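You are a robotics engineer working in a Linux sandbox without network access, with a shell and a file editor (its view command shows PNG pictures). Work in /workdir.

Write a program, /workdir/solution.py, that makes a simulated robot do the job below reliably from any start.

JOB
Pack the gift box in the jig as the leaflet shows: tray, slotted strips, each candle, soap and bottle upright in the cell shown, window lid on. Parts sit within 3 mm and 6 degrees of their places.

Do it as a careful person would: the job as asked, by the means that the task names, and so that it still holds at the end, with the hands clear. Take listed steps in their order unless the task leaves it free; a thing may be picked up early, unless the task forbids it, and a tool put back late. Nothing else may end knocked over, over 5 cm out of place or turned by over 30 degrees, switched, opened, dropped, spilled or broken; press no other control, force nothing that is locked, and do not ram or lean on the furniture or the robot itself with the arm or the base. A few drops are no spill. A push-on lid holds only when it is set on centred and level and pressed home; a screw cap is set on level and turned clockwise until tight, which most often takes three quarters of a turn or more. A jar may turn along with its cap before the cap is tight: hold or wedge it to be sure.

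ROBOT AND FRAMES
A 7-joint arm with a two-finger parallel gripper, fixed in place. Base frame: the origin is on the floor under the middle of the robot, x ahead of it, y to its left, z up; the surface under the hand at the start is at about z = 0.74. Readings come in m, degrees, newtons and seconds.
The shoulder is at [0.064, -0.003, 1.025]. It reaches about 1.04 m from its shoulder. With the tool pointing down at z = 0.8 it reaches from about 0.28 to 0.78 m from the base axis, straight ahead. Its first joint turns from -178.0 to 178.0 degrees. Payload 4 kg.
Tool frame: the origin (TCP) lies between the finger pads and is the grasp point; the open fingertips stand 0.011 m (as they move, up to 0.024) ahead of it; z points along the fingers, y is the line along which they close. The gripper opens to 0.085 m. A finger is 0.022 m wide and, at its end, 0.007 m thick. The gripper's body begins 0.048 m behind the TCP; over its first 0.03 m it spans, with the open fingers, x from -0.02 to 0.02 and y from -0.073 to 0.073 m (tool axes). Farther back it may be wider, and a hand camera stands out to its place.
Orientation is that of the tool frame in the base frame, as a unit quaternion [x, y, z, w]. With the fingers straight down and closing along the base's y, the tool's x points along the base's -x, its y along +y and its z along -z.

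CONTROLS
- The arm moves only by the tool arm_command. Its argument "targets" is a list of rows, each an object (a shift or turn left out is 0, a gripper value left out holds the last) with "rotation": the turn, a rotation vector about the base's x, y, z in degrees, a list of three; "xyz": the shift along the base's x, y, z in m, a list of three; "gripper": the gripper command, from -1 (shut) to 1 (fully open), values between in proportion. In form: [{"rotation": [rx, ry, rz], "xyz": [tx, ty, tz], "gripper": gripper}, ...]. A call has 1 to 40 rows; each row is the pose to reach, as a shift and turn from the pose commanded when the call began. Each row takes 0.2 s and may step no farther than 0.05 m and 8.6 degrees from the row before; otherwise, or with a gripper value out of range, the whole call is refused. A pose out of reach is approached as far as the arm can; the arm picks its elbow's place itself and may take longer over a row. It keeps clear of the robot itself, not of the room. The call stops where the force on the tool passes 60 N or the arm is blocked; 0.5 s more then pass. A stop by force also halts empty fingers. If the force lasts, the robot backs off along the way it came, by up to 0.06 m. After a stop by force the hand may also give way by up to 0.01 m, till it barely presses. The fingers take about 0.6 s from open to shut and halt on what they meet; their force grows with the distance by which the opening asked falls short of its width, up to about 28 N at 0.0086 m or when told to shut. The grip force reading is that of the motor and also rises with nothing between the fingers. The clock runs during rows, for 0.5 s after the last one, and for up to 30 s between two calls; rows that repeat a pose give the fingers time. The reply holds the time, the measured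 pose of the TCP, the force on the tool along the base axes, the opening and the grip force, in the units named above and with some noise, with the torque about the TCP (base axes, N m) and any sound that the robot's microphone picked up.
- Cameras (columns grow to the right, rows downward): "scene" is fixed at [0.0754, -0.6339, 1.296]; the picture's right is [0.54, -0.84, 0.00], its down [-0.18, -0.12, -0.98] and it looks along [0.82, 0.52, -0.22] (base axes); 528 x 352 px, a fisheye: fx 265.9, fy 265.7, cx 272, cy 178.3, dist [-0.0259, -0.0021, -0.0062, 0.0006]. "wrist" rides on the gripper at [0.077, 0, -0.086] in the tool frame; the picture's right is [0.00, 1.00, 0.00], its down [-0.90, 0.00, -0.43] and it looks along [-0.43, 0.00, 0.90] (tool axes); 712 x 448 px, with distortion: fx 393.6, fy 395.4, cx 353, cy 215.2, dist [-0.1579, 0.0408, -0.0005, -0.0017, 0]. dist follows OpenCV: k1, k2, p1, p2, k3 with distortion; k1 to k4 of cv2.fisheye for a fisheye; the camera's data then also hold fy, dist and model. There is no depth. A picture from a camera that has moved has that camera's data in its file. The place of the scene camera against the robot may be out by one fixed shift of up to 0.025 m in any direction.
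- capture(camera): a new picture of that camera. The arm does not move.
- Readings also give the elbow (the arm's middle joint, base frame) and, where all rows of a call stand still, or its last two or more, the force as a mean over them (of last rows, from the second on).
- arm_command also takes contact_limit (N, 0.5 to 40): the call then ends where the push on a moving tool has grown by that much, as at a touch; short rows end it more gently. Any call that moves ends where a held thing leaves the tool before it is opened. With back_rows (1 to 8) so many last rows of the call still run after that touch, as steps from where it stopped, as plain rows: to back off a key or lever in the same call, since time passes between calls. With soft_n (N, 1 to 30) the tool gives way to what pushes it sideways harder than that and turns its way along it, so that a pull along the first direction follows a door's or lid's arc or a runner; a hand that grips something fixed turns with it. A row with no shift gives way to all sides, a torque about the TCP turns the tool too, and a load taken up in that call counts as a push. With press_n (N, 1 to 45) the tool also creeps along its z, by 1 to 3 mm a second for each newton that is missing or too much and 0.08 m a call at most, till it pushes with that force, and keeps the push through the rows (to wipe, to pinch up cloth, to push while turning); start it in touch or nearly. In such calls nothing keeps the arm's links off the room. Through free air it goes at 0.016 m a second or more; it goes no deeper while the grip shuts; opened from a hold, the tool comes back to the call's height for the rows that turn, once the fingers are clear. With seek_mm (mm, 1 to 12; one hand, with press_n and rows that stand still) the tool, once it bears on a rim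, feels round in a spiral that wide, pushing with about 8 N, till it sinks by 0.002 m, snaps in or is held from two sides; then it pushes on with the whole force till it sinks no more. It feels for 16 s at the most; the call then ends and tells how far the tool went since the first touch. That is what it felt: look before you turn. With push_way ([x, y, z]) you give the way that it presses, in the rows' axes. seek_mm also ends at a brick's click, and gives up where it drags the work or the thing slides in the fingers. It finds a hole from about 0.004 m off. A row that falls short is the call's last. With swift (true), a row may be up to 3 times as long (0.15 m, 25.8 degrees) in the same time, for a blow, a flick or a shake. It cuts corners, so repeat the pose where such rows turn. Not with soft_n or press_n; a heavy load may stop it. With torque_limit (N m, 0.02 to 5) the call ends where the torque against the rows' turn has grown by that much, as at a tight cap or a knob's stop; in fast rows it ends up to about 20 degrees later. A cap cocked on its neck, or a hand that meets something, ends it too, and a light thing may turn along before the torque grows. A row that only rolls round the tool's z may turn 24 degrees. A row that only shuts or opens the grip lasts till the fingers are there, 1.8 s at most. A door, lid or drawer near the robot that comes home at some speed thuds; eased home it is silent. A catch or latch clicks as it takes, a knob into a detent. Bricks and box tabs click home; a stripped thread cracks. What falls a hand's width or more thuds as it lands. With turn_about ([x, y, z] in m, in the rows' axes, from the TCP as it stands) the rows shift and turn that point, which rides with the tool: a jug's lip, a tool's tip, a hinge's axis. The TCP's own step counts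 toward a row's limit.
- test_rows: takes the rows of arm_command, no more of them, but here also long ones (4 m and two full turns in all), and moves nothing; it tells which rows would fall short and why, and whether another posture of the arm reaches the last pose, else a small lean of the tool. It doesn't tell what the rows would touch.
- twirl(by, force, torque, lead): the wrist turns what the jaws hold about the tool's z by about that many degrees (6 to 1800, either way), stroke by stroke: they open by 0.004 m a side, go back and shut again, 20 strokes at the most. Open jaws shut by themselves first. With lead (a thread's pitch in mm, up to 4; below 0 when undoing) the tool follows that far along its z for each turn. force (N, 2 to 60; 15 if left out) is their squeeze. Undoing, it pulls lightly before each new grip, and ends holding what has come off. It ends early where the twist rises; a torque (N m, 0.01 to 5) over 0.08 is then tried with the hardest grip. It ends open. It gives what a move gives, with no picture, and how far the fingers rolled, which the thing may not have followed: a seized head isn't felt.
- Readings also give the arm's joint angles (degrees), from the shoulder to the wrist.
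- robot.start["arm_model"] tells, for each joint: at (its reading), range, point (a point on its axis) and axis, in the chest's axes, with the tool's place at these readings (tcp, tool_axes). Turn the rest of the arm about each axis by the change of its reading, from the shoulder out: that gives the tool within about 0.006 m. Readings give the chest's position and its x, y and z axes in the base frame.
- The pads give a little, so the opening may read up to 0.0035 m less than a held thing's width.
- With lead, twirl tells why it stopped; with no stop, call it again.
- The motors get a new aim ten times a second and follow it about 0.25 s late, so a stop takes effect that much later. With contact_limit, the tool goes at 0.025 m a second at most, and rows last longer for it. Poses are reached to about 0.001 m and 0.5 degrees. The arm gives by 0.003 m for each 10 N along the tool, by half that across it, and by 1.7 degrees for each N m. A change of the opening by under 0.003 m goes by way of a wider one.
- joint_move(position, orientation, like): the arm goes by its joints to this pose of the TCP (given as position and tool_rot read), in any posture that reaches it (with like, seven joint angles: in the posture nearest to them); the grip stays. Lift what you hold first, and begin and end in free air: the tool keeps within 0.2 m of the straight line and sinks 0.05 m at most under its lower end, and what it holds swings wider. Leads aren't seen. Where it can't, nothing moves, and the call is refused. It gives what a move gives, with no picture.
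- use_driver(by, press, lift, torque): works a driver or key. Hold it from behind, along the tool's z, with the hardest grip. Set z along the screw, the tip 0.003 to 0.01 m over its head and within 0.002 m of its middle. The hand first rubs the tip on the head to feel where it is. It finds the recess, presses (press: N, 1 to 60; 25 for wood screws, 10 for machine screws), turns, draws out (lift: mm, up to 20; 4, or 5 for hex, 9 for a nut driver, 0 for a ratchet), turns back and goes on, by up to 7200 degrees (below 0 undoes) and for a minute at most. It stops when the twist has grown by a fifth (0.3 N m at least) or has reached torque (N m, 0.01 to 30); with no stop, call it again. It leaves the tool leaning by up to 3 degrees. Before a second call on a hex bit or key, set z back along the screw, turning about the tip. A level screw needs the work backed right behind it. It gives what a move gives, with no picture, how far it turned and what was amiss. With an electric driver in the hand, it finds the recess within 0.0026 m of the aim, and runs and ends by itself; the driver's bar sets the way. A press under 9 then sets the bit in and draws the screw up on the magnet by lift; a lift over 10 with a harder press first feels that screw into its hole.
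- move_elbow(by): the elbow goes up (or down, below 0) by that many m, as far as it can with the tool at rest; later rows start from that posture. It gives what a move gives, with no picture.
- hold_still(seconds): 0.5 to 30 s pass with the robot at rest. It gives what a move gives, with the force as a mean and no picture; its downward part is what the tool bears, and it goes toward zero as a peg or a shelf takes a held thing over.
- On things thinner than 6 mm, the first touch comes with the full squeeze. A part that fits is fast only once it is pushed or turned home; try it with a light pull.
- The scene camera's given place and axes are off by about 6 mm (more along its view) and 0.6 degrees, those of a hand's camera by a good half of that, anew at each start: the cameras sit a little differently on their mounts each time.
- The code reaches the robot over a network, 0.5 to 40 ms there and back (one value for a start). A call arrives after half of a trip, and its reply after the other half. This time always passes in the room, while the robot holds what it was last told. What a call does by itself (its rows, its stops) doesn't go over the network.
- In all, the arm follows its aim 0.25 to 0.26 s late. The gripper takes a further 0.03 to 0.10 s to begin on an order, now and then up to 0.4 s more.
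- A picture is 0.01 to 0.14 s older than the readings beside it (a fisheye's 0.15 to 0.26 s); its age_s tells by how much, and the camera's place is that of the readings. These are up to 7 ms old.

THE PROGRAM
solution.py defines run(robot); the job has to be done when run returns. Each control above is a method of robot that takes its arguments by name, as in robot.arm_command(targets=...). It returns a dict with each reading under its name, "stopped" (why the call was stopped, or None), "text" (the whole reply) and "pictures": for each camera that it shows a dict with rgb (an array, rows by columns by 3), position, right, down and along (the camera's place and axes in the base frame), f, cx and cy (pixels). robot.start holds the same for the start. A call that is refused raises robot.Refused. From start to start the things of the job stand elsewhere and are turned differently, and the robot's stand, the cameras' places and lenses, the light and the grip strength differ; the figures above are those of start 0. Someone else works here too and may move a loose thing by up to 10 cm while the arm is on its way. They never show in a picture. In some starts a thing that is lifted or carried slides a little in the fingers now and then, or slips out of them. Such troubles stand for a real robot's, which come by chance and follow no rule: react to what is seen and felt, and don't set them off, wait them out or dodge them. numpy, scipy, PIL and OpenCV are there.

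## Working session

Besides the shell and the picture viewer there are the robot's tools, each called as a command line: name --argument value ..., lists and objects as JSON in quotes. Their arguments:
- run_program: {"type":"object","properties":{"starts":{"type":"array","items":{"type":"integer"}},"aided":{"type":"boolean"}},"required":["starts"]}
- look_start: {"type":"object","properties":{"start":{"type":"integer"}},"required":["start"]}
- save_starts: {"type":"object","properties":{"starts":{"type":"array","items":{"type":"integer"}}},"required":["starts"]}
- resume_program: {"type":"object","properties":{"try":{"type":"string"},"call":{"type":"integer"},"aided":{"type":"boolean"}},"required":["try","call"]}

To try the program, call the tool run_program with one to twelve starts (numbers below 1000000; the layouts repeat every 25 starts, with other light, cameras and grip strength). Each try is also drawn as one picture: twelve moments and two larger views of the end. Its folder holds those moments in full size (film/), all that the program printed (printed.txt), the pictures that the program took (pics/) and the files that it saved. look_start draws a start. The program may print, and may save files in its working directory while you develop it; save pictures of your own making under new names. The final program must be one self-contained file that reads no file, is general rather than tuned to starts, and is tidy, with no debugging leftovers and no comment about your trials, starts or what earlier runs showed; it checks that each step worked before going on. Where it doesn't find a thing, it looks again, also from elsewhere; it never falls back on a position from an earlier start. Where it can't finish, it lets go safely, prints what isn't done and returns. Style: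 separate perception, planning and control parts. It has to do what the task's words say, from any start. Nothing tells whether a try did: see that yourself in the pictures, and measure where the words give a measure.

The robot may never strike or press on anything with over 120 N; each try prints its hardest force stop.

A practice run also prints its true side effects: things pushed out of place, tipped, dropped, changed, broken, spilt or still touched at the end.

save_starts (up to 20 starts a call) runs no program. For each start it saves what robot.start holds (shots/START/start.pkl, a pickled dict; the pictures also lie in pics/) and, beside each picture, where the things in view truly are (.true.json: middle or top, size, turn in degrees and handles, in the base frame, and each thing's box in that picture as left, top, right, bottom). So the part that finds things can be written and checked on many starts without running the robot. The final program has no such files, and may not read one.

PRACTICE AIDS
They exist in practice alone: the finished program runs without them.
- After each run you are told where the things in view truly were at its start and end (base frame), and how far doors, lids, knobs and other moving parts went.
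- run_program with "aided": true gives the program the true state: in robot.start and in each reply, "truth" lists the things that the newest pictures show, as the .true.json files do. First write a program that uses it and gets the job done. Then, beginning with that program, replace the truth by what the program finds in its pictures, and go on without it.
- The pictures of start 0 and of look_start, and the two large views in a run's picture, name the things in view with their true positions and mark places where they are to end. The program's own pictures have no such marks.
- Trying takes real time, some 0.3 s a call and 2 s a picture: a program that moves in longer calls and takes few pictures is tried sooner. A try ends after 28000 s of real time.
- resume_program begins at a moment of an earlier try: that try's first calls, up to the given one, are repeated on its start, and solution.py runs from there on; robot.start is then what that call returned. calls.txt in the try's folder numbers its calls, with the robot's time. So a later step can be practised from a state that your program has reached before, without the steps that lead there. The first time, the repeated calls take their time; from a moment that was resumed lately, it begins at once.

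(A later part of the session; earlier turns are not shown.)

run_program --starts '[174,175,176,177,178,179,180,181,182,183,184,185]'

```text
start 174: the program ran to its end; ended at 583 s after 383 calls; force stops 0; side effects: none; picture: runs/074_start174/film.png
truly, at the start (base frame, m): kraft tray middle [0.675, 0.34, 0.766], turned -45.0 degrees; long strip middle [0.107, 0.695, 0.762], turned -48.0 degrees; long strip middle [0.132, 0.717, 0.762], turned -48.0 degrees; short strip middle [0.033, 0.629, 0.762], turned -48.0 degrees; short strip middle [0.058, 0.651, 0.762], turned -48.0 degrees; short strip middle [0.083, 0.673, 0.762], turned -48.0 degrees; green candle middle [0.432, 0.144, 0.766], turned -70.0 degrees; oil bottle middle [0.474, 0.243, 0.776], turned 174.0 degrees; pink soap middle [0.3, 0.345, 0.767], turned 38.0 degrees; green candle middle [0.59, 0.041, 0.77], turned 86.0 degrees; oil bottle middle [0.419, 0.281, 0.776], turned -43.0 degrees; pink soap middle [0.571, 0.264, 0.773], turned -180.0 degrees; green candle middle [0.516, 0.132, 0.772], turned -45.0 degrees; oil bottle middle [0.61, 0.126, 0.776], turned -45.0 degrees; pink soap middle [0.196, 0.46, 0.767], turned 100.0 degrees; green candle middle [0.672, 0.061, 0.766], turned 132.0 degrees
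truly, at the end (base frame, m): kraft tray middle [0.383, 0.508, 0.774], turned -45.0 degrees; long strip middle [0.364, 0.489, 0.776], turned -45.0 degrees; long strip middle [0.402, 0.527, 0.776], turned -45.0 degrees; short strip middle [0.42, 0.471, 0.776], turned -135.0 degrees; short strip middle [0.383, 0.508, 0.776], turned -135.0 degrees; short strip middle [0.345, 0.546, 0.776], turned -135.0 degrees; green candle middle [0.289, 0.527, 0.784], turned -26.0 degrees; oil bottle middle [0.326, 0.488, 0.788], turned -156.0 degrees; pink soap middle [0.364, 0.602, 0.785], turned 53.0 degrees; green candle middle [0.402, 0.414, 0.784], turned 133.0 degrees; oil bottle middle [0.326, 0.564, 0.788], turned -13.0 degrees; pink soap middle [0.364, 0.527, 0.785], turned 165.0 degrees; green candle middle [0.402, 0.564, 0.784], turned 30.0 degrees; oil bottle middle [0.438, 0.526, 0.788], turned 0.0 degrees; pink soap middle [0.365, 0.451, 0.785], turned 71.0 degrees; green candle middle [0.402, 0.49, 0.784], turned 147.0 degrees
The gift box is packed.

start 175: the program ran to its end; ended at 707 s after 478 calls; force stops 0; side effects: none; picture: runs/074_start175/film.png
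truly, at the start (base frame, m): kraft tray middle [0.694, -0.23, 0.766], turned -82.0 degrees; long strip middle [0.505, 0.479, 0.762], turned -92.0 degrees; long strip middle [0.538, 0.478, 0.762], turned -92.0 degrees; short strip middle [0.406, 0.482, 0.762], turned -92.0 degrees; short strip middle [0.439, 0.481, 0.762], turned -92.0 degrees; short strip middle [0.472, 0.48, 0.762], turned -92.0 degrees; green candle middle [0.552, -0.036, 0.77], turned 55.0 degrees; oil bottle middle [0.39, -0.304, 0.776], turned -119.0 degrees; pink soap middle [0.499, -0.154, 0.773], turned 57.0 degrees; green candle middle [0.518, -0.381, 0.766], turned -50.0 degrees; oil bottle middle [0.454, -0.22, 0.776], turned -3.0 degrees; pink soap middle [0.397, 0.216, 0.767], turned 58.0 degrees; green candle middle [0.361, -0.231, 0.769], turned -121.0 degrees; oil bottle middle [0.404, -0.378, 0.77], turned 72.0 degrees; pink soap middle [0.738, -0.001, 0.759], turned 179.0 degrees; green candle middle [0.408, -0.152, 0.772], turned -90.0 degrees
truly, at the end (base frame, m): kraft tray middle [0.58, 0.139, 0.774], turned -90.0 degrees; long strip middle [0.554, 0.138, 0.776], turned -90.0 degrees; long strip middle [0.607, 0.139, 0.776], turned -90.0 degrees; short strip middle [0.58, 0.086, 0.776], turned -179.0 degrees; short strip middle [0.58, 0.139, 0.776], turned -179.0 degrees; short strip middle [0.58, 0.192, 0.776], turned 179.0 degrees; green candle middle [0.579, 0.112, 0.784], turned 72.0 degrees; oil bottle middle [0.579, 0.219, 0.788], turned -57.0 degrees; pink soap middle [0.633, 0.219, 0.785], turned 102.0 degrees; green candle middle [0.633, 0.166, 0.784], turned 40.0 degrees; oil bottle middle [0.634, 0.113, 0.788], turned 37.0 degrees; pink soap middle [0.58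, 0.165, 0.785], turned -17.0 degrees; green candle middle [0.526, 0.059, 0.784], turned -76.0 degrees; oil bottle middle [0.579, 0.058, 0.788], turned 127.0 degrees; pink soap middle [0.526, 0.112, 0.785], turned 13.0 degrees; green candle middle [0.526, 0.218, 0.784], turned -45.0 degrees
Setback while filling row 2, column 2: a move ended early (stopped in row 11: the held thing left the tool; the commanded pose is now the measured one).
The gift box is packed.

start 176: the program ran to its end; ended at 1613 s after 932 calls; force stops 0; side effects: favour on the floor; picture: runs/074_start176/film.png
truly, at the start (base frame, m): kraft tray middle [0.678, -0.135, 0.766], turned -90.0 degrees; long strip middle [0.5, 0.484, 0.762], turned -88.0 degrees; long strip middle [0.533, 0.485, 0.762], turned -88.0 degrees; short strip middle [0.401, 0.481, 0.762], turned -88.0 degrees; short strip middle [0.434, 0.482, 0.762], turned -88.0 degrees; short strip middle [0.467, 0.483, 0.762], turned -88.0 degrees; green candle middle [0.429, 0.179, 0.766], turned 19.0 degrees; oil bottle middle [0.555, -0.155, 0.776], turned 165.0 degrees; pink soap middle [0.545, -0.224, 0.773], turned -89.0 degrees; green candle middle [0.484, -0.162, 0.772], turned 107.0 degrees; oil bottle middle [0.421, -0.319, 0.77], turned -131.0 degrees; pink soap middle [0.425, 0.098, 0.767], turned 98.0 degrees; green candle middle [0.373, -0.169, 0.769], turned -96.0 degrees; oil bottle middle [0.615, -0.292, 0.773], turned -20.0 degrees; pink soap middle [0.347, 0.138, 0.767], turned -63.0 degrees; green candle middle [0.494, -0.33, 0.766], turned 89.0 degrees
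truly, at the end (base frame, m): kraft tray middle [0.58, 0.189, 0.774], turned -90.0 degrees; long strip middle [0.554, 0.19, 0.776], turned -90.0 degrees; long strip middle [0.607, 0.19, 0.776], turned -90.0 degrees; short strip middle [0.58, 0.137, 0.776], turned -180.0 degrees; short strip middle [0.581, 0.189, 0.776], turned 180.0 degrees; short strip middle [0.581, 0.243, 0.776], turned -180.0 degrees; green candle middle [0.429, 0.179, 0.766], turned 19.0 degrees; oil bottle middle [0.555, -0.155, 0.776], turned 165.0 degrees; pink soap middle [0.545, -0.224, 0.773], turned -89.0 degrees; green candle middle [0.484, -0.162, 0.772], turned 107.0 degrees; oil bottle middle [0.421, -0.319, 0.77], turned -131.0 degrees; pink soap middle [0.425, 0.098, 0.767], turned 98.0 degrees; green candle middle [0.373, -0.169, 0.769], turned -96.0 degrees; oil bottle middle [0.615, -0.292, 0.773], turned -20.0 degrees; pink soap middle [0.22, -0.278, 0.019], turned -94.0 degrees; green candle middle [0.494, -0.33, 0.766], turned 89.0 degrees
Setback while setting in strip 2: a move ended early (stopped in row 8: the held thing left the tool; the commanded pose is now the measured one).
Setback while filling row 1, column 1: a move ended early (stopped in row 7: the held thing left the tool; the commanded pose is now the measured one).
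Setback while filling row 1, column 1: the soap was not found.
Setback while filling row 1, column 1: the soap was not found.
Setback while filling row 1, column 1: the soap was not found.
Setback while filling row 1, column 1: the soap was not found.
Setback while filling row 1, column 1: the soap was not found.
Setback while filling row 1, column 1: the soap was not found.
Setback while filling row 1, column 1: the soap was not found.
Setback while filling row 1, column 1: the soap was not found.
Setback while filling row 1, column 1: the soap was not found.
Setback while filling row 1, column 1: the soap was not found.
Stopped. Not done: filling row 1, column 1; filling row 1, column 2; filling row 1, column 3; filling row 1, column 4; filling row 2, column 1; filling row 2, column 2; filling row 2, column 3; filling row 2, column 4; filling row 3, column 1; filling row 3, column 2; filling row 3, column 3; filling row 3, column 4; checking the goods; putting the lid on.

start 177: the program ran to its end; ended at 611 s after 408 calls; force stops 0; side effects: none; picture: runs/074_start177/film.png
truly, at the start (base frame, m): kraft tray middle [0.768, -0.137, 0.766], turned -90.0 degrees; long strip middle [0.603, 0.524, 0.762], turned -93.0 degrees; long strip middle [0.636, 0.523, 0.762], turned -93.0 degrees; short strip middle [0.504, 0.529, 0.762], turned -93.0 degrees; short strip middle [0.537, 0.528, 0.762], turned -93.0 degrees; short strip middle [0.57, 0.526, 0.762], turned -93.0 degrees; green candle middle [0.566, -0.154, 0.772], turned 89.0 degrees; oil bottle middle [0.57, -0.102, 0.776], turned -90.0 degrees; pink soap middle [0.493, 0.074, 0.767], turned 123.0 degrees; green candle middle [0.488, -0.273, 0.772], turned -90.0 degrees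; oil bottle middle [0.513, 0.168, 0.77], turned -19.0 degrees; pink soap middle [0.748, -0.324, 0.767], turned 64.0 degrees; green candle middle [0.533, -0.334, 0.766], turned 85.0 degrees; oil bottle middle [0.608, -0.327, 0.77], turned -155.0 degrees; pink soap middle [0.504, 0.013, 0.771], turned -56.0 degrees; green candle middle [0.502, -0.166, 0.772], turned -117.0 degrees
truly, at the end (base frame, m): kraft tray middle [0.679, 0.187, 0.774], turned -90.0 degrees; long strip middle [0.653, 0.186, 0.776], turned -90.0 degrees; long strip middle [0.706, 0.187, 0.776], turned -90.0 degrees; short strip middle [0.679, 0.133, 0.776], turned -179.0 degrees; short strip middle [0.68, 0.186, 0.776], turned -180.0 degrees; short strip middle [0.679, 0.24, 0.776], turned -180.0 degrees; green candle middle [0.627, 0.107, 0.784], turned 104.0 degrees; oil bottle middle [0.626, 0.213, 0.788], turned -60.0 degrees; pink soap middle [0.732, 0.266, 0.785], turned 138.0 degrees; green candle middle [0.627, 0.266, 0.784], turned -30.0 degrees; oil bottle middle [0.679, 0.266, 0.788], turned -19.0 degrees; pink soap middle [0.626, 0.161, 0.785], turned 108.0 degrees; green candle middle [0.678, 0.16, 0.784], turned 100.0 degrees; oil bottle middle [0.733, 0.161, 0.788], turned -109.0 degrees; pink soap middle [0.679, 0.214, 0.785], turned -12.0 degrees; green candle middle [0.732, 0.214, 0.784], turned -87.0 degrees
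The gift box is packed.

start 178: the program ran to its end; ended at 547 s after 365 calls; force stops 0; side effects: none; picture: runs/074_start178/film.png
truly, at the start (base frame, m): kraft tray middle [0.66, 0.276, 0.766], turned -26.0 degrees; long strip middle [0.033, 0.605, 0.762], turned -47.0 degrees; long strip middle [0.057, 0.628, 0.762], turned -47.0 degrees; short strip middle [-0.04, 0.538, 0.762], turned -47.0 degrees; short strip middle [-0.016, 0.56, 0.762], turned -47.0 degrees; short strip middle [0.009, 0.583, 0.762], turned -47.0 degrees; green candle middle [0.557, -0.049, 0.766], turned -172.0 degrees; oil bottle middle [0.381, 0.059, 0.773], turned -137.0 degrees; pink soap middle [0.39, 0.137, 0.773], turned -38.0 degrees; green candle middle [0.47, -0.02, 0.77], turned 128.0 degrees; oil bottle middle [0.359, 0.241, 0.774], turned 173.0 degrees; pink soap middle [0.476, 0.151, 0.773], turned -125.0 degrees; green candle middle [0.303, 0.138, 0.769], turned 22.0 degrees; oil bottle middle [0.6, 0.021, 0.77], turned -79.0 degrees; pink soap middle [0.157, 0.338, 0.767], turned -17.0 degrees; green candle middle [0.229, 0.282, 0.766], turned 101.0 degrees
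truly, at the end (base frame, m): kraft tray middle [0.312, 0.437, 0.774], turned -45.0 degrees; long strip middle [0.294, 0.418, 0.776], turned -45.0 degrees; long strip middle [0.331, 0.455, 0.776], turned -45.0 degrees; short strip middle [0.35, 0.4, 0.776], turned -135.0 degrees; short strip middle [0.312, 0.437, 0.776], turned -135.0 degrees; short strip middle [0.275, 0.474, 0.776], turned -135.0 degrees; green candle middle [0.332, 0.418, 0.784], turned -142.0 degrees; oil bottle middle [0.255, 0.418, 0.788], turned -77.0 degrees; pink soap middle [0.292, 0.53, 0.785], turned 7.0 degrees; green candle middle [0.218, 0.456, 0.784], turned -157.0 degrees; oil bottle middle [0.369, 0.38, 0.788], turned -173.0 degrees; pink soap middle [0.406, 0.417, 0.785], turned -96.0 degrees; green candle middle [0.331, 0.343, 0.784], turned 53.0 degrees; oil bottle middle [0.368, 0.456, 0.788], turned -19.0 degrees; pink soap middle [0.294, 0.38, 0.785], turned -17.0 degrees; green candle middle [0.331, 0.493, 0.784], turned 131.0 degrees
The gift box is packed.

start 179: the program ran to its end; ended at 602 s after 396 calls; force stops 0; side effects: none; picture: runs/074_start179/film.png
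truly, at the start (base frame, m): kraft tray middle [0.709, 0.371, 0.766], turned -132.0 degrees; long strip middle [0.078, 0.639, 0.762], turned -41.0 degrees; long strip middle [0.1, 0.664, 0.762], turned -41.0 degrees; short strip middle [0.013, 0.565, 0.762], turned -41.0 degrees; short strip middle [0.035, 0.59, 0.762], turned -41.0 degrees; short strip middle [0.057, 0.615, 0.762], turned -41.0 degrees; green candle middle [0.349, 0.233, 0.769], turned 177.0 degrees; oil bottle middle [0.299, 0.288, 0.77], turned -165.0 degrees; pink soap middle [0.646, 0.016, 0.767], turned -123.0 degrees; green candle middle [0.395, 0.163, 0.772], turned -20.0 degrees; oil bottle middle [0.2, 0.289, 0.77], turned 113.0 degrees; pink soap middle [0.572, 0.491, 0.767], turned -159.0 degrees; green candle middle [0.431, 0.091, 0.77], turned -132.0 degrees; oil bottle middle [0.704, 0.148, 0.773], turned -149.0 degrees; pink soap middle [0.21, 0.392, 0.767], turned 179.0 degrees; green candle middle [0.603, -0.028, 0.766], turned -126.0 degrees
truly, at the end (base frame, m): kraft tray middle [0.347, 0.473, 0.774], turned -45.0 degrees; long strip middle [0.328, 0.454, 0.776], turned -45.0 degrees; long strip middle [0.366, 0.492, 0.776], turned -45.0 degrees; short strip middle [0.385, 0.435, 0.776], turned -135.0 degrees; short strip middle [0.347, 0.473, 0.776], turned -135.0 degrees; short strip middle [0.31, 0.511, 0.776], turned -135.0 degrees; green candle middle [0.366, 0.528, 0.784], turned -124.0 degrees; oil bottle middle [0.403, 0.492, 0.788], turned -165.0 degrees; pink soap middle [0.328, 0.49, 0.785], turned -63.0 degrees; green candle middle [0.253, 0.492, 0.784], turned 25.0 degrees; oil bottle middle [0.29, 0.529, 0.788], turned 113.0 degrees; pink soap middle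 [0.327, 0.416, 0.785], turned -159.0 degrees; green candle middle [0.366, 0.379, 0.784], turned -131.0 degrees; oil bottle middle [0.291, 0.453, 0.788], turned -105.0 degrees; pink soap middle [0.328, 0.566, 0.785], turned 179.0 degrees; green candle middle [0.365, 0.454, 0.784], turned -21.0 degrees
The gift box is packed.

start 180: the program ran to its end; ended at 682 s after 466 calls; force stops 0; side effects: none; picture: runs/074_start180/film.png
truly, at the start (base frame, m): kraft tray middle [0.677, 0.334, 0.766], turned -46.0 degrees; long strip middle [0.103, 0.681, 0.762], turned -51.0 degrees; long strip middle [0.129, 0.701, 0.762], turned -51.0 degrees; short strip middle [0.026, 0.618, 0.762], turned -51.0 degrees; short strip middle [0.052, 0.639, 0.762], turned -51.0 degrees; short strip middle [0.078, 0.66, 0.762], turned -51.0 degrees; green candle middle [0.24, 0.399, 0.766], turned -60.0 degrees; oil bottle middle [0.541, 0.251, 0.776], turned -95.0 degrees; pink soap middle [0.603, 0.215, 0.773], turned -46.0 degrees; green candle middle [0.636, 0.167, 0.772], turned 44.0 degrees; oil bottle middle [0.434, 0.152, 0.774], turned -158.0 degrees; pink soap middle [0.596, 0.519, 0.767], turned -67.0 degrees; green candle middle [0.777, 0.147, 0.766], turned 64.0 degrees; oil bottle middle [0.611, 0.065, 0.774], turned -167.0 degrees; pink soap middle [0.424, 0.277, 0.773], turned 0.0 degrees; green candle middle [0.341, 0.327, 0.766], turned 143.0 degrees
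truly, at the end (base frame, m): kraft tray middle [0.384, 0.506, 0.774], turned -45.0 degrees; long strip middle [0.365, 0.487, 0.776], turned -45.0 degrees; long strip middle [0.403, 0.524, 0.776], turned -45.0 degrees; short strip middle [0.422, 0.468, 0.776], turned -135.0 degrees; short strip middle [0.385, 0.506, 0.776], turned -135.0 degrees; short strip middle [0.347, 0.544, 0.776], turned -135.0 degrees; green candle middle [0.289, 0.525, 0.784], turned -74.0 degrees; oil bottle middle [0.44, 0.526, 0.788], turned -65.0 degrees; pink soap middle [0.365, 0.525, 0.785], turned -32.0 degrees; green candle middle [0.403, 0.487, 0.784], turned 134.0 degrees; oil bottle middle [0.44, 0.45, 0.788], turned -125.0 degrees; pink soap middle [0.365, 0.45, 0.785], turned -52.0 degrees; green candle middle [0.402, 0.413, 0.784], turned 108.0 degrees; oil bottle middle [0.327, 0.563, 0.788], turned -110.0 degrees; pink soap middle [0.366, 0.601, 0.785], turned 30.0 degrees; green candle middle [0.402, 0.562, 0.784], turned -172.0 degrees
The gift box is packed.

start 181: the program ran to its end; ended at 612 s after 409 calls; force stops 0; side effects: none; picture: runs/074_start181/film.png
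truly, at the start (base frame, m): kraft tray middle [0.605, 0.27, 0.766], turned -45.0 degrees; long strip middle [0.046, 0.593, 0.762], turned -44.0 degrees; long strip middle [0.069, 0.617, 0.762], turned -44.0 degrees; short strip middle [-0.022, 0.522, 0.762], turned -44.0 degrees; short strip middle [0.0, 0.546, 0.762], turned -44.0 degrees; short strip middle [0.023, 0.569, 0.762], turned -44.0 degrees; green candle middle [0.653, 0.015, 0.766], turned -80.0 degrees; oil bottle middle [0.28, 0.197, 0.77], turned -135.0 degrees; pink soap middle [0.38, 0.137, 0.773], turned -53.0 degrees; green candle middle [0.496, -0.019, 0.772], turned -127.0 degrees; oil bottle middle [0.183, 0.316, 0.77], turned -127.0 degrees; pink soap middle [0.466, 0.346, 0.771], turned 131.0 degrees; green candle middle [0.537, 0.074, 0.772], turned -139.0 degrees; oil bottle middle [0.593, -0.046, 0.77], turned 90.0 degrees; pink soap middle [0.472, 0.508, 0.767], turned 171.0 degrees; green candle middle [0.414, 0.058, 0.772], turned -3.0 degrees
truly, at the end (base frame, m): kraft tray middle [0.312, 0.437, 0.774], turned -45.0 degrees; long strip middle [0.293, 0.419, 0.776], turned -45.0 degrees; long strip middle [0.33, 0.457, 0.776], turned -45.0 degrees; short strip middle [0.349, 0.4, 0.776], turned -135.0 degrees; short strip middle [0.312, 0.438, 0.776], turned -135.0 degrees; short strip middle [0.275, 0.475, 0.776], turned -135.0 degrees; green candle middle [0.33, 0.493, 0.784], turned 10.0 degrees; oil bottle middle [0.368, 0.455, 0.788], turned -119.0 degrees; pink soap middle [0.293, 0.53, 0.785], turned -8.0 degrees; green candle middle [0.331, 0.417, 0.784], turned -66.0 degrees; oil bottle middle [0.256, 0.492, 0.788], turned -127.0 degrees; pink soap middle [0.292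, 0.456, 0.785], turned 147.0 degrees; green candle middle [0.33, 0.344, 0.784], turned -94.0 degrees; oil bottle middle [0.367, 0.38, 0.788], turned 150.0 degrees; pink soap middle [0.406, 0.418, 0.785], turned 172.0 degrees; green candle middle [0.219, 0.456, 0.784], turned 42.0 degrees
The gift box is packed.

start 182: the program ran to its end; ended at 727 s after 481 calls; force stops 0; side effects: none; picture: runs/074_start182/film.png
truly, at the start (base frame, m): kraft tray middle [0.668, -0.087, 0.766], turned -90.0 degrees; long strip middle [0.502, 0.558, 0.762], turned -90.0 degrees; long strip middle [0.535, 0.558, 0.762], turned -90.0 degrees; short strip middle [0.403, 0.558, 0.762], turned -90.0 degrees; short strip middle [0.436, 0.558, 0.762], turned -90.0 degrees; short strip middle [0.469, 0.558, 0.762], turned -90.0 degrees; green candle middle [0.54, -0.051, 0.772], turned -19.0 degrees; oil bottle middle [0.425, -0.056, 0.776], turned -2.0 degrees; pink soap middle [0.404, 0.015, 0.773], turned 80.0 degrees; green candle middle [0.632, -0.24, 0.769], turned 95.0 degrees; oil bottle middle [0.47, 0.018, 0.776], turned -90.0 degrees; pink soap middle [0.531, 0.034, 0.773], turned -140.0 degrees; green candle middle [0.412, 0.097, 0.766], turned -22.0 degrees; oil bottle middle [0.464, -0.298, 0.77], turned -173.0 degrees; pink soap middle [0.416, 0.276, 0.767], turned 147.0 degrees; green candle middle [0.529, -0.183, 0.772], turned 109.0 degrees
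truly, at the end (base frame, m): kraft tray middle [0.58, 0.238, 0.774], turned -90.0 degrees; long strip middle [0.554, 0.238, 0.776], turned -90.0 degrees; long strip middle [0.607, 0.238, 0.776], turned -90.0 degrees; short strip middle [0.58, 0.185, 0.776], turned -180.0 degrees; short strip middle [0.58, 0.238, 0.776], turned -180.0 degrees; short strip middle [0.58, 0.291, 0.776], turned 180.0 degrees; green candle middle [0.579, 0.211, 0.784], turned 12.0 degrees; oil bottle middle [0.58, 0.159, 0.788], turned 29.0 degrees; pink soap middle [0.526, 0.213, 0.785], turned 64.0 degrees; green candle middle [0.527, 0.159, 0.784], turned 110.0 degrees; oil bottle middle [0.58, 0.318, 0.788], turned -60.0 degrees; pink soap middle [0.632, 0.16, 0.785], turned -125.0 degrees; green candle middle [0.527, 0.319, 0.784], turned -6.0 degrees; oil bottle middle [0.632, 0.212, 0.788], turned -113.0 degrees; pink soap middle [0.579, 0.265, 0.785], turned 131.0 degrees; green candle middle [0.632, 0.266, 0.784], turned -176.0 degrees
Setback while putting the lid on: the fingers missed the lid.
The gift box is packed.

start 183: the program ran to its end; ended at 641 s after 434 calls; force stops 0; side effects: none; picture: runs/074_start183/film.png
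truly, at the start (base frame, m): kraft tray middle [0.598, 0.348, 0.766], turned -44.0 degrees; long strip middle [0.034, 0.68, 0.762], turned -42.0 degrees; long strip middle [0.056, 0.704, 0.762], turned -42.0 degrees; short strip middle [-0.033, 0.607, 0.762], turned -42.0 degrees; short strip middle [-0.011, 0.631, 0.762], turned -42.0 degrees; short strip middle [0.011, 0.655, 0.762], turned -42.0 degrees; green candle middle [0.307, 0.203, 0.769], turned -176.0 degrees; oil bottle middle [0.362, 0.281, 0.776], turned 145.0 degrees; pink soap middle [0.379, 0.172, 0.773], turned -145.0 degrees; green candle middle [0.518, 0.235, 0.772], turned -117.0 degrees; oil bottle middle [0.161, 0.436, 0.77], turned 15.0 degrees; pink soap middle [0.493, 0.552, 0.767], turned -167.0 degrees; green candle middle [0.597, 0.049, 0.766], turned -35.0 degrees; oil bottle middle [0.685, 0.161, 0.77], turned -145.0 degrees; pink soap middle [0.428, 0.322, 0.773], turned -44.0 degrees; green candle middle [0.624, 0.125, 0.766], turned 125.0 degrees
truly, at the end (base frame, m): kraft tray middle [0.313, 0.507, 0.774], turned -45.0 degrees; long strip middle [0.295, 0.488, 0.776], turned -45.0 degrees; long strip middle [0.332, 0.525, 0.776], turned -45.0 degrees; short strip middle [0.351, 0.469, 0.776], turned -135.0 degrees; short strip middle [0.314, 0.507, 0.776], turned -135.0 degrees; short strip middle [0.277, 0.544, 0.776], turned -135.0 degrees; green candle middle [0.331, 0.414, 0.784], turned -145.0 degrees; oil bottle middle [0.256, 0.489, 0.788], turned 176.0 degrees; pink soap middle [0.407, 0.487, 0.785], turned -115.0 degrees; green candle middle [0.219, 0.526, 0.784], turned -72.0 degrees; oil bottle middle [0.369, 0.525, 0.788], turned 0.0 degrees; pink soap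 middle [0.293, 0.45, 0.785], turned 163.0 degrees; green candle middle [0.331, 0.562, 0.784], turned 56.0 degrees; oil bottle middle [0.368, 0.45, 0.788], turned -115.0 degrees; pink soap middle [0.294, 0.6, 0.785], turned -14.0 degrees; green candle middle [0.331, 0.487, 0.784], turned -129.0 degrees
The gift box is packed.

start 184: the program ran to its end; ended at 723 s after 473 calls; force stops 0; side effects: none; picture: runs/074_start184/film.png
truly, at the start (base frame, m): kraft tray middle [0.64, 0.305, 0.766], turned -45.0 degrees; long strip middle [0.065, 0.639, 0.762], turned -47.0 degrees; long strip middle [0.089, 0.661, 0.762], turned -47.0 degrees; short strip middle [-0.007, 0.571, 0.762], turned -47.0 degrees; short strip middle [0.017, 0.593, 0.762], turned -47.0 degrees; short strip middle [0.041, 0.616, 0.762], turned -47.0 degrees; green candle middle [0.219, 0.328, 0.766], turned -129.0 degrees; oil bottle middle [0.518, 0.221, 0.776], turned 60.0 degrees; pink soap middle [0.317, 0.192, 0.77], turned -113.0 degrees; green candle middle [0.787, 0.167, 0.766], turned -156.0 degrees; oil bottle middle [0.468, 0.049, 0.774], turned 55.0 degrees; pink soap middle [0.583, -0.008, 0.767], turned 132.0 degrees; green candle middle [0.506, 0.132, 0.772], turned 31.0 degrees; oil bottle middle [0.652, 0.032, 0.77], turned 163.0 degrees; pink soap middle [0.424, 0.257, 0.773], turned 96.0 degrees; green candle middle [0.575, 0.148, 0.772], turned 60.0 degrees
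truly, at the end (base frame, m): kraft tray middle [0.348, 0.472, 0.774], turned -45.0 degrees; long strip middle [0.33, 0.454, 0.776], turned -45.0 degrees; long strip middle [0.367, 0.491, 0.776], turned -45.0 degrees; short strip middle [0.387, 0.435, 0.776], turned -135.0 degrees; short strip middle [0.349, 0.472, 0.776], turned -135.0 degrees; short strip middle [0.311, 0.51, 0.776], turned -135.0 degrees; green candle middle [0.367, 0.528, 0.784], turned -144.0 degrees; oil bottle middle [0.405, 0.491, 0.788], turned 90.0 degrees; pink soap middle [0.329, 0.415, 0.785], turned -98.0 degrees; green candle middle [0.368, 0.378, 0.784], turned -140.0 degrees; oil bottle middle [0.292, 0.454, 0.788], turned 115.0 degrees; pink soap middle [0.329, 0.49, 0.785], turned -138.0 degrees; green candle middle [0.254, 0.489, 0.784], turned 92.0 degrees; oil bottle middle [0.404, 0.416, 0.788], turned -152.0 degrees; pink soap middle [0.329, 0.566, 0.785], turned 125.0 degrees; green candle middle [0.366, 0.453, 0.784], turned 61.0 degrees
Setback while putting the tray into the jig: a move ended early (stopped in row 13: the held thing left the tool; the commanded pose is now the measured one).
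Setback while filling row 1, column 1: a move ended early (stopped in row 8: the held thing left the tool; the commanded pose is now the measured one).
The gift box is packed.

start 185: the program ran to its end; ended at 604 s after 400 calls; force stops 0; side effects: none; picture: runs/074_start185/film.png
truly, at the start (base frame, m): kraft tray middle [0.669, 0.281, 0.766], turned -45.0 degrees; long strip middle [0.128, 0.611, 0.762], turned -41.0 degrees; long strip middle [0.149, 0.635, 0.762], turned -41.0 degrees; short strip middle [0.062, 0.536, 0.762], turned -41.0 degrees; short strip middle [0.084, 0.561, 0.762], turned -41.0 degrees; short strip middle [0.106, 0.586, 0.762], turned -41.0 degrees; green candle middle [0.547, 0.123, 0.772], turned 125.0 degrees; oil bottle middle [0.273, 0.298, 0.77], turned 125.0 degrees; pink soap middle [0.76, 0.107, 0.767], turned -45.0 degrees; green candle middle [0.56, 0.022, 0.772], turned -45.0 degrees; oil bottle middle [0.428, 0.078, 0.77], turned 50.0 degrees; pink soap middle [0.464, 0.211, 0.773], turned 61.0 degrees; green candle middle [0.481, 0.03, 0.769], turned 52.0 degrees; oil bottle middle [0.561, 0.203, 0.776], turned -176.0 degrees; pink soap middle [0.474, 0.576, 0.767], turned 154.0 degrees; green candle middle [0.69, 0.011, 0.766], turned -48.0 degrees
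truly, at the end (base frame, m): kraft tray middle [0.383, 0.437, 0.774], turned -45.0 degrees; long strip middle [0.364, 0.419, 0.776], turned -45.0 degrees; long strip middle [0.401, 0.457, 0.776], turned -45.0 degrees; short strip middle [0.42, 0.4, 0.776], turned -133.0 degrees; short strip middle [0.383, 0.438, 0.776], turned -135.0 degrees; short strip middle [0.345, 0.475, 0.776], turned 45.0 degrees; green candle middle [0.402, 0.419, 0.784], turned 155.0 degrees; oil bottle middle [0.44, 0.381, 0.788], turned 110.0 degrees; pink soap middle [0.364, 0.381, 0.785], turned 0.0 degrees; green candle middle [0.289, 0.456, 0.784], turned 15.0 degrees; oil bottle middle [0.326, 0.494, 0.788], turned 95.0 degrees; pink soap middle [0.476, 0.419, 0.785], turned 77.0 degrees; green candle middle [0.402, 0.345, 0.784], turned 82.0 degrees; oil bottle middle [0.44, 0.457, 0.788], turned -146.0 degrees; pink soap middle [0.364, 0.457, 0.785], turned 154.0 degrees; green candle middle [0.401, 0.494, 0.784], turned -4.0 degrees
The gift box is packed.
```

View /workdir/runs/074_start176/film.png

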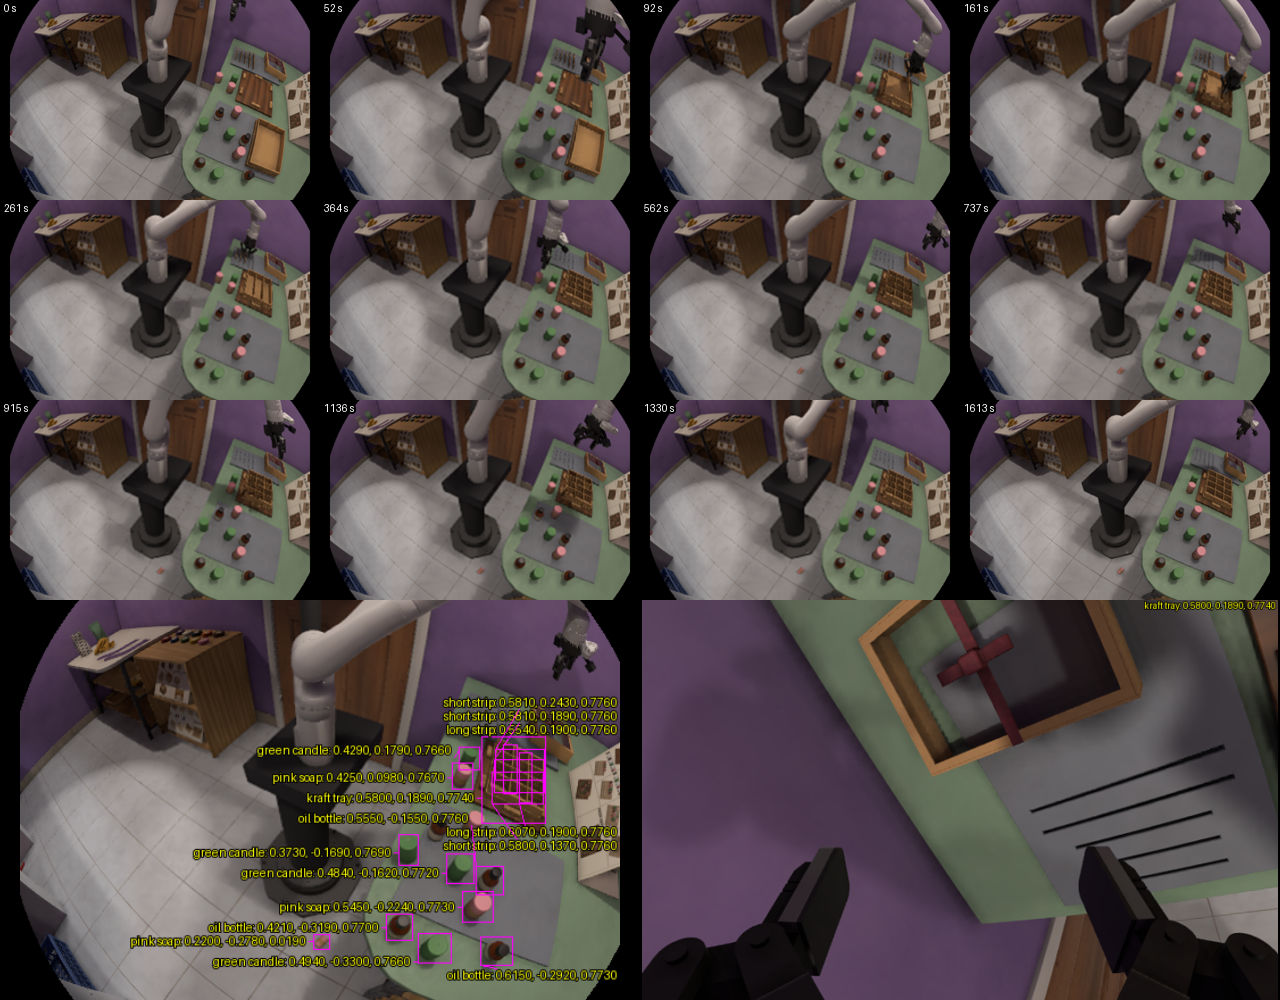

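```bash
cd /workdir && grep -n "left the tool" runs/074_start176/calls.txt | cut -c1-400; sed -n 1,5p runs/074_start176/calls.txt | cut -c1-400; ls runs/074_start176/pics | head -80
```

```text
1 7.1 s joint_move
2 7.1 s capture
3 10.3 s arm_command
4 10.4 s capture
5 13.7 s arm_command
000_scene.json
000_scene.png
000_wrist.json
000_wrist.png
003_wrist.json
003_wrist.png
005_wrist.json
005_wrist.png
008_wrist.json
008_wrist.png
010_wrist.json
010_wrist.png
013_wrist.json
013_wrist.png
015_wrist.json
015_wrist.png
018_wrist.json
018_wrist.png
023_wrist.json
023_wrist.png
027_wrist.json
027_wrist.png
030_wrist.json
030_wrist.png
033_wrist.json
033_wrist.png
035_wrist.json
035_wrist.png
037_wrist.json
037_wrist.png
040_wrist.json
040_wrist.png
043_wrist.json
043_wrist.png
045_wrist.json
045_wrist.png
051_wrist.json
051_wrist.png
063_wrist.json
063_wrist.png
066_wrist.json
066_wrist.png
072_wrist.json
072_wrist.png
090_wrist.json
090_wrist.png
099_wrist.json
099_wrist.png
101_wrist.json
101_wrist.png
103_wrist.json
103_wrist.png
106_wrist.json
106_wrist.png
108_wrist.json
108_wrist.png
110_wrist.json
110_wrist.png
114_wrist.json
114_wrist.png
121_wrist.json
121_wrist.png
127_wrist.json
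127_wrist.png
160_wrist.json
160_wrist.png
182_wrist.json
182_wrist.png
188_wrist.json
188_wrist.png
199_wrist.json
199_wrist.png
205_wrist.json
205_wrist.png
221_wrist.json
221_wrist.png
227_wrist.json
227_wrist.png
250_wrist.json
250_wrist.png
```

```bash
cd /workdir && cat src/50_job.py | sed -n 1,360p
```

```text
# ======================================================================================
# The job: looking round
# ======================================================================================

BENCH_VIEWS = [(0.04, -0.07), (0.14, 0.12), (0.38, 0.10), (0.36, -0.07)]
SEARCH_SPOTS = list(product((-0.42, -0.2, 0.02, 0.24, 0.46), (-0.13, 0.09)))
ROUND_VIEWS = [{"spin": 80, "pitch": 12}, {"spin": 0, "pitch": -30}, {"spin": -80, "pitch": 12}]


class Explorer:
    """Moves about without touching anything, and keeps what is known about the bench."""

    def __init__(self, robot):
        self.hand = Hand(robot)
        self.bench = self.jig = self.pad = self.plan = self.layout = self.tray = self.tray_home = self.lid = None
        self.strips, self.goods = [], []
        self.held = self.in_hand = None
        self.jig_in_tray = frame()

    def parts(self, but=None):
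        return [part for part in [self.tray, self.lid] + self.strips + self.goods if part not in (None, but, self.held)]

    def fixtures(self):
        return furniture(self.bench, self.jig, self.pad, self.plan)

    def obstacles(self, but=None):
        return self.fixtures() + [solid for part in self.parts(but) if not part.lost for solid in solids(part)]

    def travel(self, goal, opening=None):
        points = hand_skin(max(opening or 0, self.hand.opening))
        if self.held:
            points = np.concatenate([points, place(self.in_hand, part_skin(self.held.kind))])
        self.hand.travel(route(self.hand.pose, goal, points, self.obstacles()), opening)

    def view(self, target, distance, **way):
        self.travel(viewpoint(target, distance, self.obstacles(), **way), None if self.held else WIDE_OPEN)
        return self.hand.look()

    def view_bench(self, x, y, distance, **way):
        return self.view(place(self.bench, (x, y, 0)), distance, **way)

    def view_round(self, target, distance):
        """Pictures of a place from up to three sides, beginning with the nearest."""
        pictures = []
        for way in ROUND_VIEWS[::1 if polar(self.hand.aim)[3] > 0 else -1]:
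            try:
                pictures.append(self.view(target, distance, **way))
            except OutOfReach:
                continue
        return pictures

    def locate_jig(self):
        """Find the jig, and calibrate the camera on it from afar and from close by."""
        for azimuth in (30, 0, 60, 15, 45):
            self.hand.swing_to(from_polar((azimuth, 0.58, 1.15, 0, -25, 0)))
            self.hand.camera = Camera()
            pictures = [self.hand.look()]
            self.bench = find_jig(pictures)
            if self.bench is None:
                continue
            pictures += self.view_round(self.bench[:3, 3], 0.36)
            pictures += self.view_round(place(self.bench, (-0.07, -0.045, 0)), 0.20)
            fit = calibrate_on_jig(self.bench, pictures)
            if fit.support > 0.5:
                self.bench = self.jig = fit.pose
                return
        raise Trouble("the jig was not found")

    def read_leaflet(self):
        for x, distance, spin in ((0.11, 0.29, -80), (0.06, 0.30, -50), (0.16, 0.27, -100), (0.1, 0.36, 0)):
            pictures = [self.view(place(self.bench, (x, 0.23, 0.025)), distance, spin=spin, pitch=-15, lean=30)]
            self.plan = find_plan(pictures, self.bench)
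            self.layout = None if self.plan is None else read_plan(pictures, self.plan)
            if self.layout:
                return
        raise Trouble("the leaflet could not be read")

    def locate_rack_and_lid(self):
        for shift in (0.0, 0.05, -0.05):
            pictures = [self.view_bench(-0.33, y + shift, distance) for y, distance in ((0.17, 0.45), (-0.06, 0.33))]
            rack, lid = find_rack(pictures, self.bench), find_lid(pictures, place(self.bench, (-0.33, 0.15, 0)), 0.25)
            if rack and lid:
                self.strips, self.lid = [Part(kind, pose) for kind, pose in zip(RACK, rack)], Part("lid", lid.pose)
                self.pad = level(rack[2], TABLE_HEIGHT + PAD_THICKNESS)
                return
        raise Trouble("the strips or the lid were not found")

    def locate_tray_and_goods(self):
        pictures = []
        for shift in (0.0, 0.06, -0.06):
            pictures += [self.view_bench(x + shift, y - shift / 2, 0.44) for x, y in BENCH_VIEWS]
            tray = find_tray(pictures, place(self.bench, (0.3, 0.1, 0)), 0.3)
            self.goods = find_goods(pictures, place(self.bench, (0.18, -0.02, 0)), 0.45)
            if tray and len(self.goods) >= len(self.layout):
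                break
        if not tray:
            raise Trouble("the tray was not found")
        self.tray, self.tray_home = Part("tray", tray.pose), tray.pose

    def spot(self, part):
        """Look for a part from where the hand is. Returns whether it is still about where it was."""
        fresh, part.fresh = part.fresh, False
        before, pose = part.pose, None if fresh and tilt(part.pose) > 10 else refit(part, [self.hand.look()])
        if pose is None:
            part.lost = not fresh
            return fresh
        part.pose = nearest_likeness(Part(part.kind, pose), before)
        shift, swing = apart(part.pose, before)
        return shift < 12 * MM and swing < 15

    def seek(self, part):
        """Look for a lost part, first about where it was and then all over the bench, and confirm it from close by."""
        known = [other for other in self.parts(part) if not other.lost] + [Part("jig", self.jig)]
        last = np.array([*part.middle[:2], TABLE_HEIGHT + 0.03])
        spots = sorted((place(self.bench, (x, y, 0.015)) for x, y in SEARCH_SPOTS), key=lambda spot: norm(spot - last))
        for centre in [last] + spots:
            for distance in (0.39, 0.28):
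                pictures = self.view_round(centre, distance)
                pose = find_part(part, pictures, centre, known, self.fixtures()) if len(pictures) > 1 else None
                if pose is None:
                    break
                centre = Part(part.kind, pose).middle
            else:
                part.pose, part.lost, part.fresh = pose, False, True
                return
        raise Trouble(f"the {part.name} was not found")

    def measure_jig(self):
        """Find the jig again, since it is not fixed to the bench. Returns a picture of it."""
        picture = self.view(self.jig[:3, 3], 0.28, spin=polar(self.hand.aim)[3])
        pose = refit_jig(self.jig, [picture])
        if pose is None:
            pose = find_jig(self.view_round(self.jig[:3, 3], 0.45))
            if pose is None:
                raise Trouble("the jig was not seen")
            self.jig = pose
            picture = self.view(self.jig[:3, 3], 0.28)
            pose = refit_jig(self.jig, [picture])
        self.jig = self.jig if pose is None else pose
        return picture

    def in_jig(self, pose):
        return norm(local(self.jig, pose[:3, 3])[:2]) < 4.5 * MM and pose[2, 3] < self.jig[2, 3] + 6 * MM and tilt(pose) < 2

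    def measure_tray(self):
        """Measure the jig and the tray in it."""
        picture = self.measure_jig()
        pose = refit(Part("tray", self.jig), [picture])
        if pose is None or not self.in_jig(pose):
            self.tray.lost, self.tray.seat = True, None
            raise Trouble("the tray does not sit in the jig")
        self.move_tray(level(pose, self.jig[2, 3]))
        self.jig_in_tray = inverse(self.tray.pose) @ self.jig

    def track_tray(self, *pictures):
        """Correct the tray's pose from pictures taken close above it. Returns whether it was seen."""
        covers = [good for good in self.goods if good.seat is not None and good is not self.held]
        if self.held in self.goods:
            covers.append(Part(self.held.kind, self.hand.pose @ self.in_hand))
        pose = refit_rim(self.tray.pose, pictures, [strip for strip in self.strips if strip.seat is not None], covers)
        if pose is not None:
            self.move_tray(pose)
        return pose is not None

    def move_tray(self, pose):
        self.tray.pose = pose
        for part in self.parts():
            if part.seat is not None:
                part.pose = pose @ part.seat


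# ======================================================================================
# The job: taking things and putting them down
# ======================================================================================

DIP, DIP_GAP = 10 * MM, {"long": 8 * MM, "short": 6 * MM}
GROOVE_TAPS, ROCKING = np.array([4, 0, -1, 1, -2, 2, 0, -3, 3, -1, 1, -4, 4]) * MM, 1.6 * MM
CIRCLE = np.array([turn(Z * angle) @ X for angle in range(0, 360, 45)])


class Handler(Explorer):
    """Takes parts, carries them and fits them in."""

    def __init__(self, robot):
        super().__init__(robot)
        self.grip = None

    def holding(self):
        return self.hand.squeezing and 0.55 * self.grip.width < self.hand.opening < self.grip.approach - 3 * MM

    def carrying(self, pose):
        """The pose of the tool that brings the held part to a pose."""
        return pose @ inverse(self.in_hand)

    def places_for(self, part):
        if part is self.tray:
            return [self.tray_home]
        places = resting_places(part.kind, self.pad, self.tray.pose, self.lid.pose)
        return free_places(part.kind, places, self.obstacles(but=part))

    def fetch(self, part, goal, aside=False):
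        """Take a part so that it can go to its goal; if need be, or if asked, put it `aside` first."""
        for _ in range(6):
            if part.lost:
                self.seek(part)
            obstacles = self.obstacles(but=part) + part.snags
            choice = Choice() if aside else choose_grip(part, goal, obstacles, self.hand.aim)
            detour = choice.grip is None
            if detour:
                choice = choose_detour(part, goal, self.places_for(part), obstacles, self.hand.aim)
            if choice.grip is None or len(part.snags) > 2:
                self.shove(part)
                raise Trouble(f"the {part.name} could not be grasped where it was")
            part.pose = choice.pose
            self.travel(hovering(part.pose @ choice.grip.lift @ choice.grip.tool), choice.grip.approach)
            if self.spot(part):
                self.take(part, choice.grip)
                if detour:
                    self.put_down([choice.goal])
                if aside or not detour:
                    return
        raise Trouble(f"the {part.name} could not be taken")

    def take(self, part, grip):
        """From above a part, close the fingers on it."""
        hand, tool = self.hand, part.pose @ grip.lift @ grip.tool
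        tips = [(0, side * (grip.approach / 2 + 3 * MM), fingertip(grip.approach)) for side in (-1, 1)]
        part.snags += [Solid(tool @ frame(tip), box((6 * MM, 6 * MM), -6 * MM, 6 * MM)) for tip in tips]
        hand.go(backed(tool, RUN_IN), grip.approach)
        if hand.feel(backed(tool, -grip.deeper), 4.0) > grip.deeper + 5 * MM:
            part.lost = part.seat is None
            raise Trouble(f"the fingers met something on their way to the {part.name}")
        if hand.touched and grip.deeper:
            hand.go(backed(hand.pose, 2.5 * MM), grip.width + 6 * MM)
            hand.feel(backed(hand.aim, -7 * MM), 3.0, step=3.5 * MM)
        if hand.touched:
            hand.go(backed(hand.pose, fingertip(grip.width) - fingertip(hand.opening) + 0.3 * MM))
        else:
            hand.settle(backed(tool, -grip.deeper), 2.0 * MM)
        slip = local(tool, hand.pose[:3, 3]) * (1, 0, 1)
        hand.grip(0.0)
        self.held, self.in_hand, self.grip = part, shifted(inverse(grip.tool), -slip), grip
        if not self.holding():
            raise Trouble(f"the fingers missed the {part.name}")
        part.snags = []

    def shove(self, part):
        """Push a part out of a place where it cannot be grasped; a flat strip is dragged under the fingertips."""
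        hand, part.lost, part.snags = self.hand, True, []
        tool, stroke = choose_shove(part, self.obstacles(but=part), hand.aim, self.bench[:3, 3])
        self.travel(raised(tool, HOVER), 0.0)
        hand.go(raised(tool, 0.025))
        hand.feel(raised(tool, -4 * MM), 2.5)
        if lies_flat(part):
            hand.press([shifted(hand.aim, stroke * share) for share in np.linspace(0, 1, 9)], -Z, 4.0)
            hand.go(raised(hand.aim, 0.01))
        else:
            hand.go(raised(hand.pose, 0.8 * MM))
            hand.feel(shifted(hand.aim, stroke), 4.0)
            hand.go(shifted(hand.aim, -unit(stroke) * 3 * MM))

    def ease_out(self):
        """If the held strip is in the tray, rock it on its way out, and make sure that the light tray stays behind."""
        hand, strip, pose = self.hand, self.held, self.hand.pose @ self.in_hand
        body = local(self.tray.pose, place(pose, part_skin(strip.kind)))
        depth = TRAY_HEIGHT - body[outside(*body.T[:2], RIM_OUTER) < 0, 2].min(initial=1.0)
        if depth < 5 * MM:
            return
        along, rises = level(pose)[:3, 0], np.arange(0, depth + 6 * MM, MM)
        hand.move([shifted(hand.aim, Z * rise + along * ROCKING * np.sin(rise / MM)) for rise in rises])
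        hand.go(raised(hand.aim, 0.03))
        if hand.load() > TRAY_WEIGHT * 0.7 and not self.track_tray(hand.look()):
            hand.feel(raised(hand.aim, -depth - 0.04), 3.0)
            self.release()
            strip.lost, self.tray.lost, self.tray.seat = True, True, None
            raise Trouble(f"the tray came up with the {strip.name}")

    def bring(self, goals, dip=0.0):
        """Bring the held part over the easiest of some goals. Returns the likeness of that goal which it is to take."""
        if self.held in self.strips:
            self.ease_out()
        options = [easiest(Part(self.held.kind, goal), inverse(self.in_hand), self.grip.width, self.grip.release,
                           self.obstacles(), self.hand.aim, strict=False, dip=dip) for goal in goals]
        _, goal = min(options, key=lambda option: option[0], default=(np.inf, None))
        if goal is None:
            raise Trouble(f"the hand cannot bring the {self.held.name} to its place")
        self.travel(self.carrying(raised(goal, HOVER)))
        if not self.holding():
            raise Trouble(f"the {self.held.name} has slipped out of the fingers")
        return goal

    def carry(self, goal):
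        """Bring the held part over its goal and see how it sits in the fingers. Returns that goal and the picture."""
        kind, hand = self.held.kind, self.hand
        goal, picture = self.bring([goal], DIP_ANGLE.get(kind, 0.0)), hand.look()
        self.in_hand = inverse(hand.pose) @ refit_held(Part(kind, hand.pose @ self.in_hand), picture)
        return goal, picture

    def carry_to_tray(self, seat):
        """Bring the held part over a seat in the tray, which may have moved. Returns its goal."""
        goal, picture = self.carry(self.tray.pose @ seat)
        place_in_tray = inverse(self.tray.pose) @ goal
        if not self.track_tray(picture):
            self.measure_tray()
            goal, picture = self.carry(self.tray.pose @ seat)
            place_in_tray = inverse(self.tray.pose) @ goal
            self.track_tray(picture)
        return self.tray.pose @ place_in_tray

    def release(self):
        self.hand.grip(self.grip.release)
        self.held.pose, self.held = self.hand.pose @ self.in_hand, None
        self.hand.go(raised(self.hand.aim, HOVER))

    def square_strip(self, places):
        """Press the held strip onto a support, so that it sits squarely in the fingers."""
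        hand, tool = self.hand, self.carrying(self.bring(places))
        hand.go(raised(tool, 0.035))
        hand.feel(raised(tool, -0.012), 10.0, soft_n=1.0)
        excess = hand.pose[2, 3] - tool[2, 3]
        hand.settle(raised(tool, excess + 0.5 * MM), 1.2 * MM)
        self.in_hand = inverse(hand.pose) @ raised(hand.pose @ self.in_hand, -excess)

    def put_down(self, places):
        """Put the held part down for a while."""
        hand, part = self.hand, self.held
        part.seat = None
        if part.kind in STRIP_LENGTH:
            self.square_strip(places)
        else:
            tool = self.carrying(self.bring(places))
            hand.go(raised(tool, 0.035))
            hand.feel(raised(tool, -0.015), 3.0, step=7 * MM)
        self.release()
        part.lost, part.fresh = part in (self.tray, self.lid), lies_flat(part)

    def set_down(self, goal):
        """From just above it, stand the held part exactly at its goal."""
        hand, tool = self.hand, self.carrying(goal)
        if hand.feel(raised(tool, 4 * MM), 3.0, step=10 * MM) > 12 * MM:
            raise Trouble(f"the {self.held.name} met something on its way down")
        if hand.touched:
            tool = raised(tool, hand.pose[2, 3] - tool[2, 3])
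        for _ in range(3):
            hand.settle(raised(tool, 3.5 * MM), 1.2 * MM)
            hand.feel(raised(tool, -6 * MM), 2.0, step=5 * MM)
            if norm(hand.pose[:2, 3] - tool[:2, 3]) < 1.2 * MM:
                break

    def nudge(self, part, goal):
        """Shift a part by a few millimetres."""
        choice = choose_grip(part, goal, self.obstacles(but=part) + part.snags, self.hand.aim)
        if choice.grip is None:
            return
        goal, part.pose = goal @ inverse(nearest_likeness(part, goal)) @ choice.pose, choice.pose
        self.travel(hovering(part.pose @ choice.grip.tool), choice.grip.approach)
        self.take(part, choice.grip)
        self.set_down(goal)
        self.release()
```

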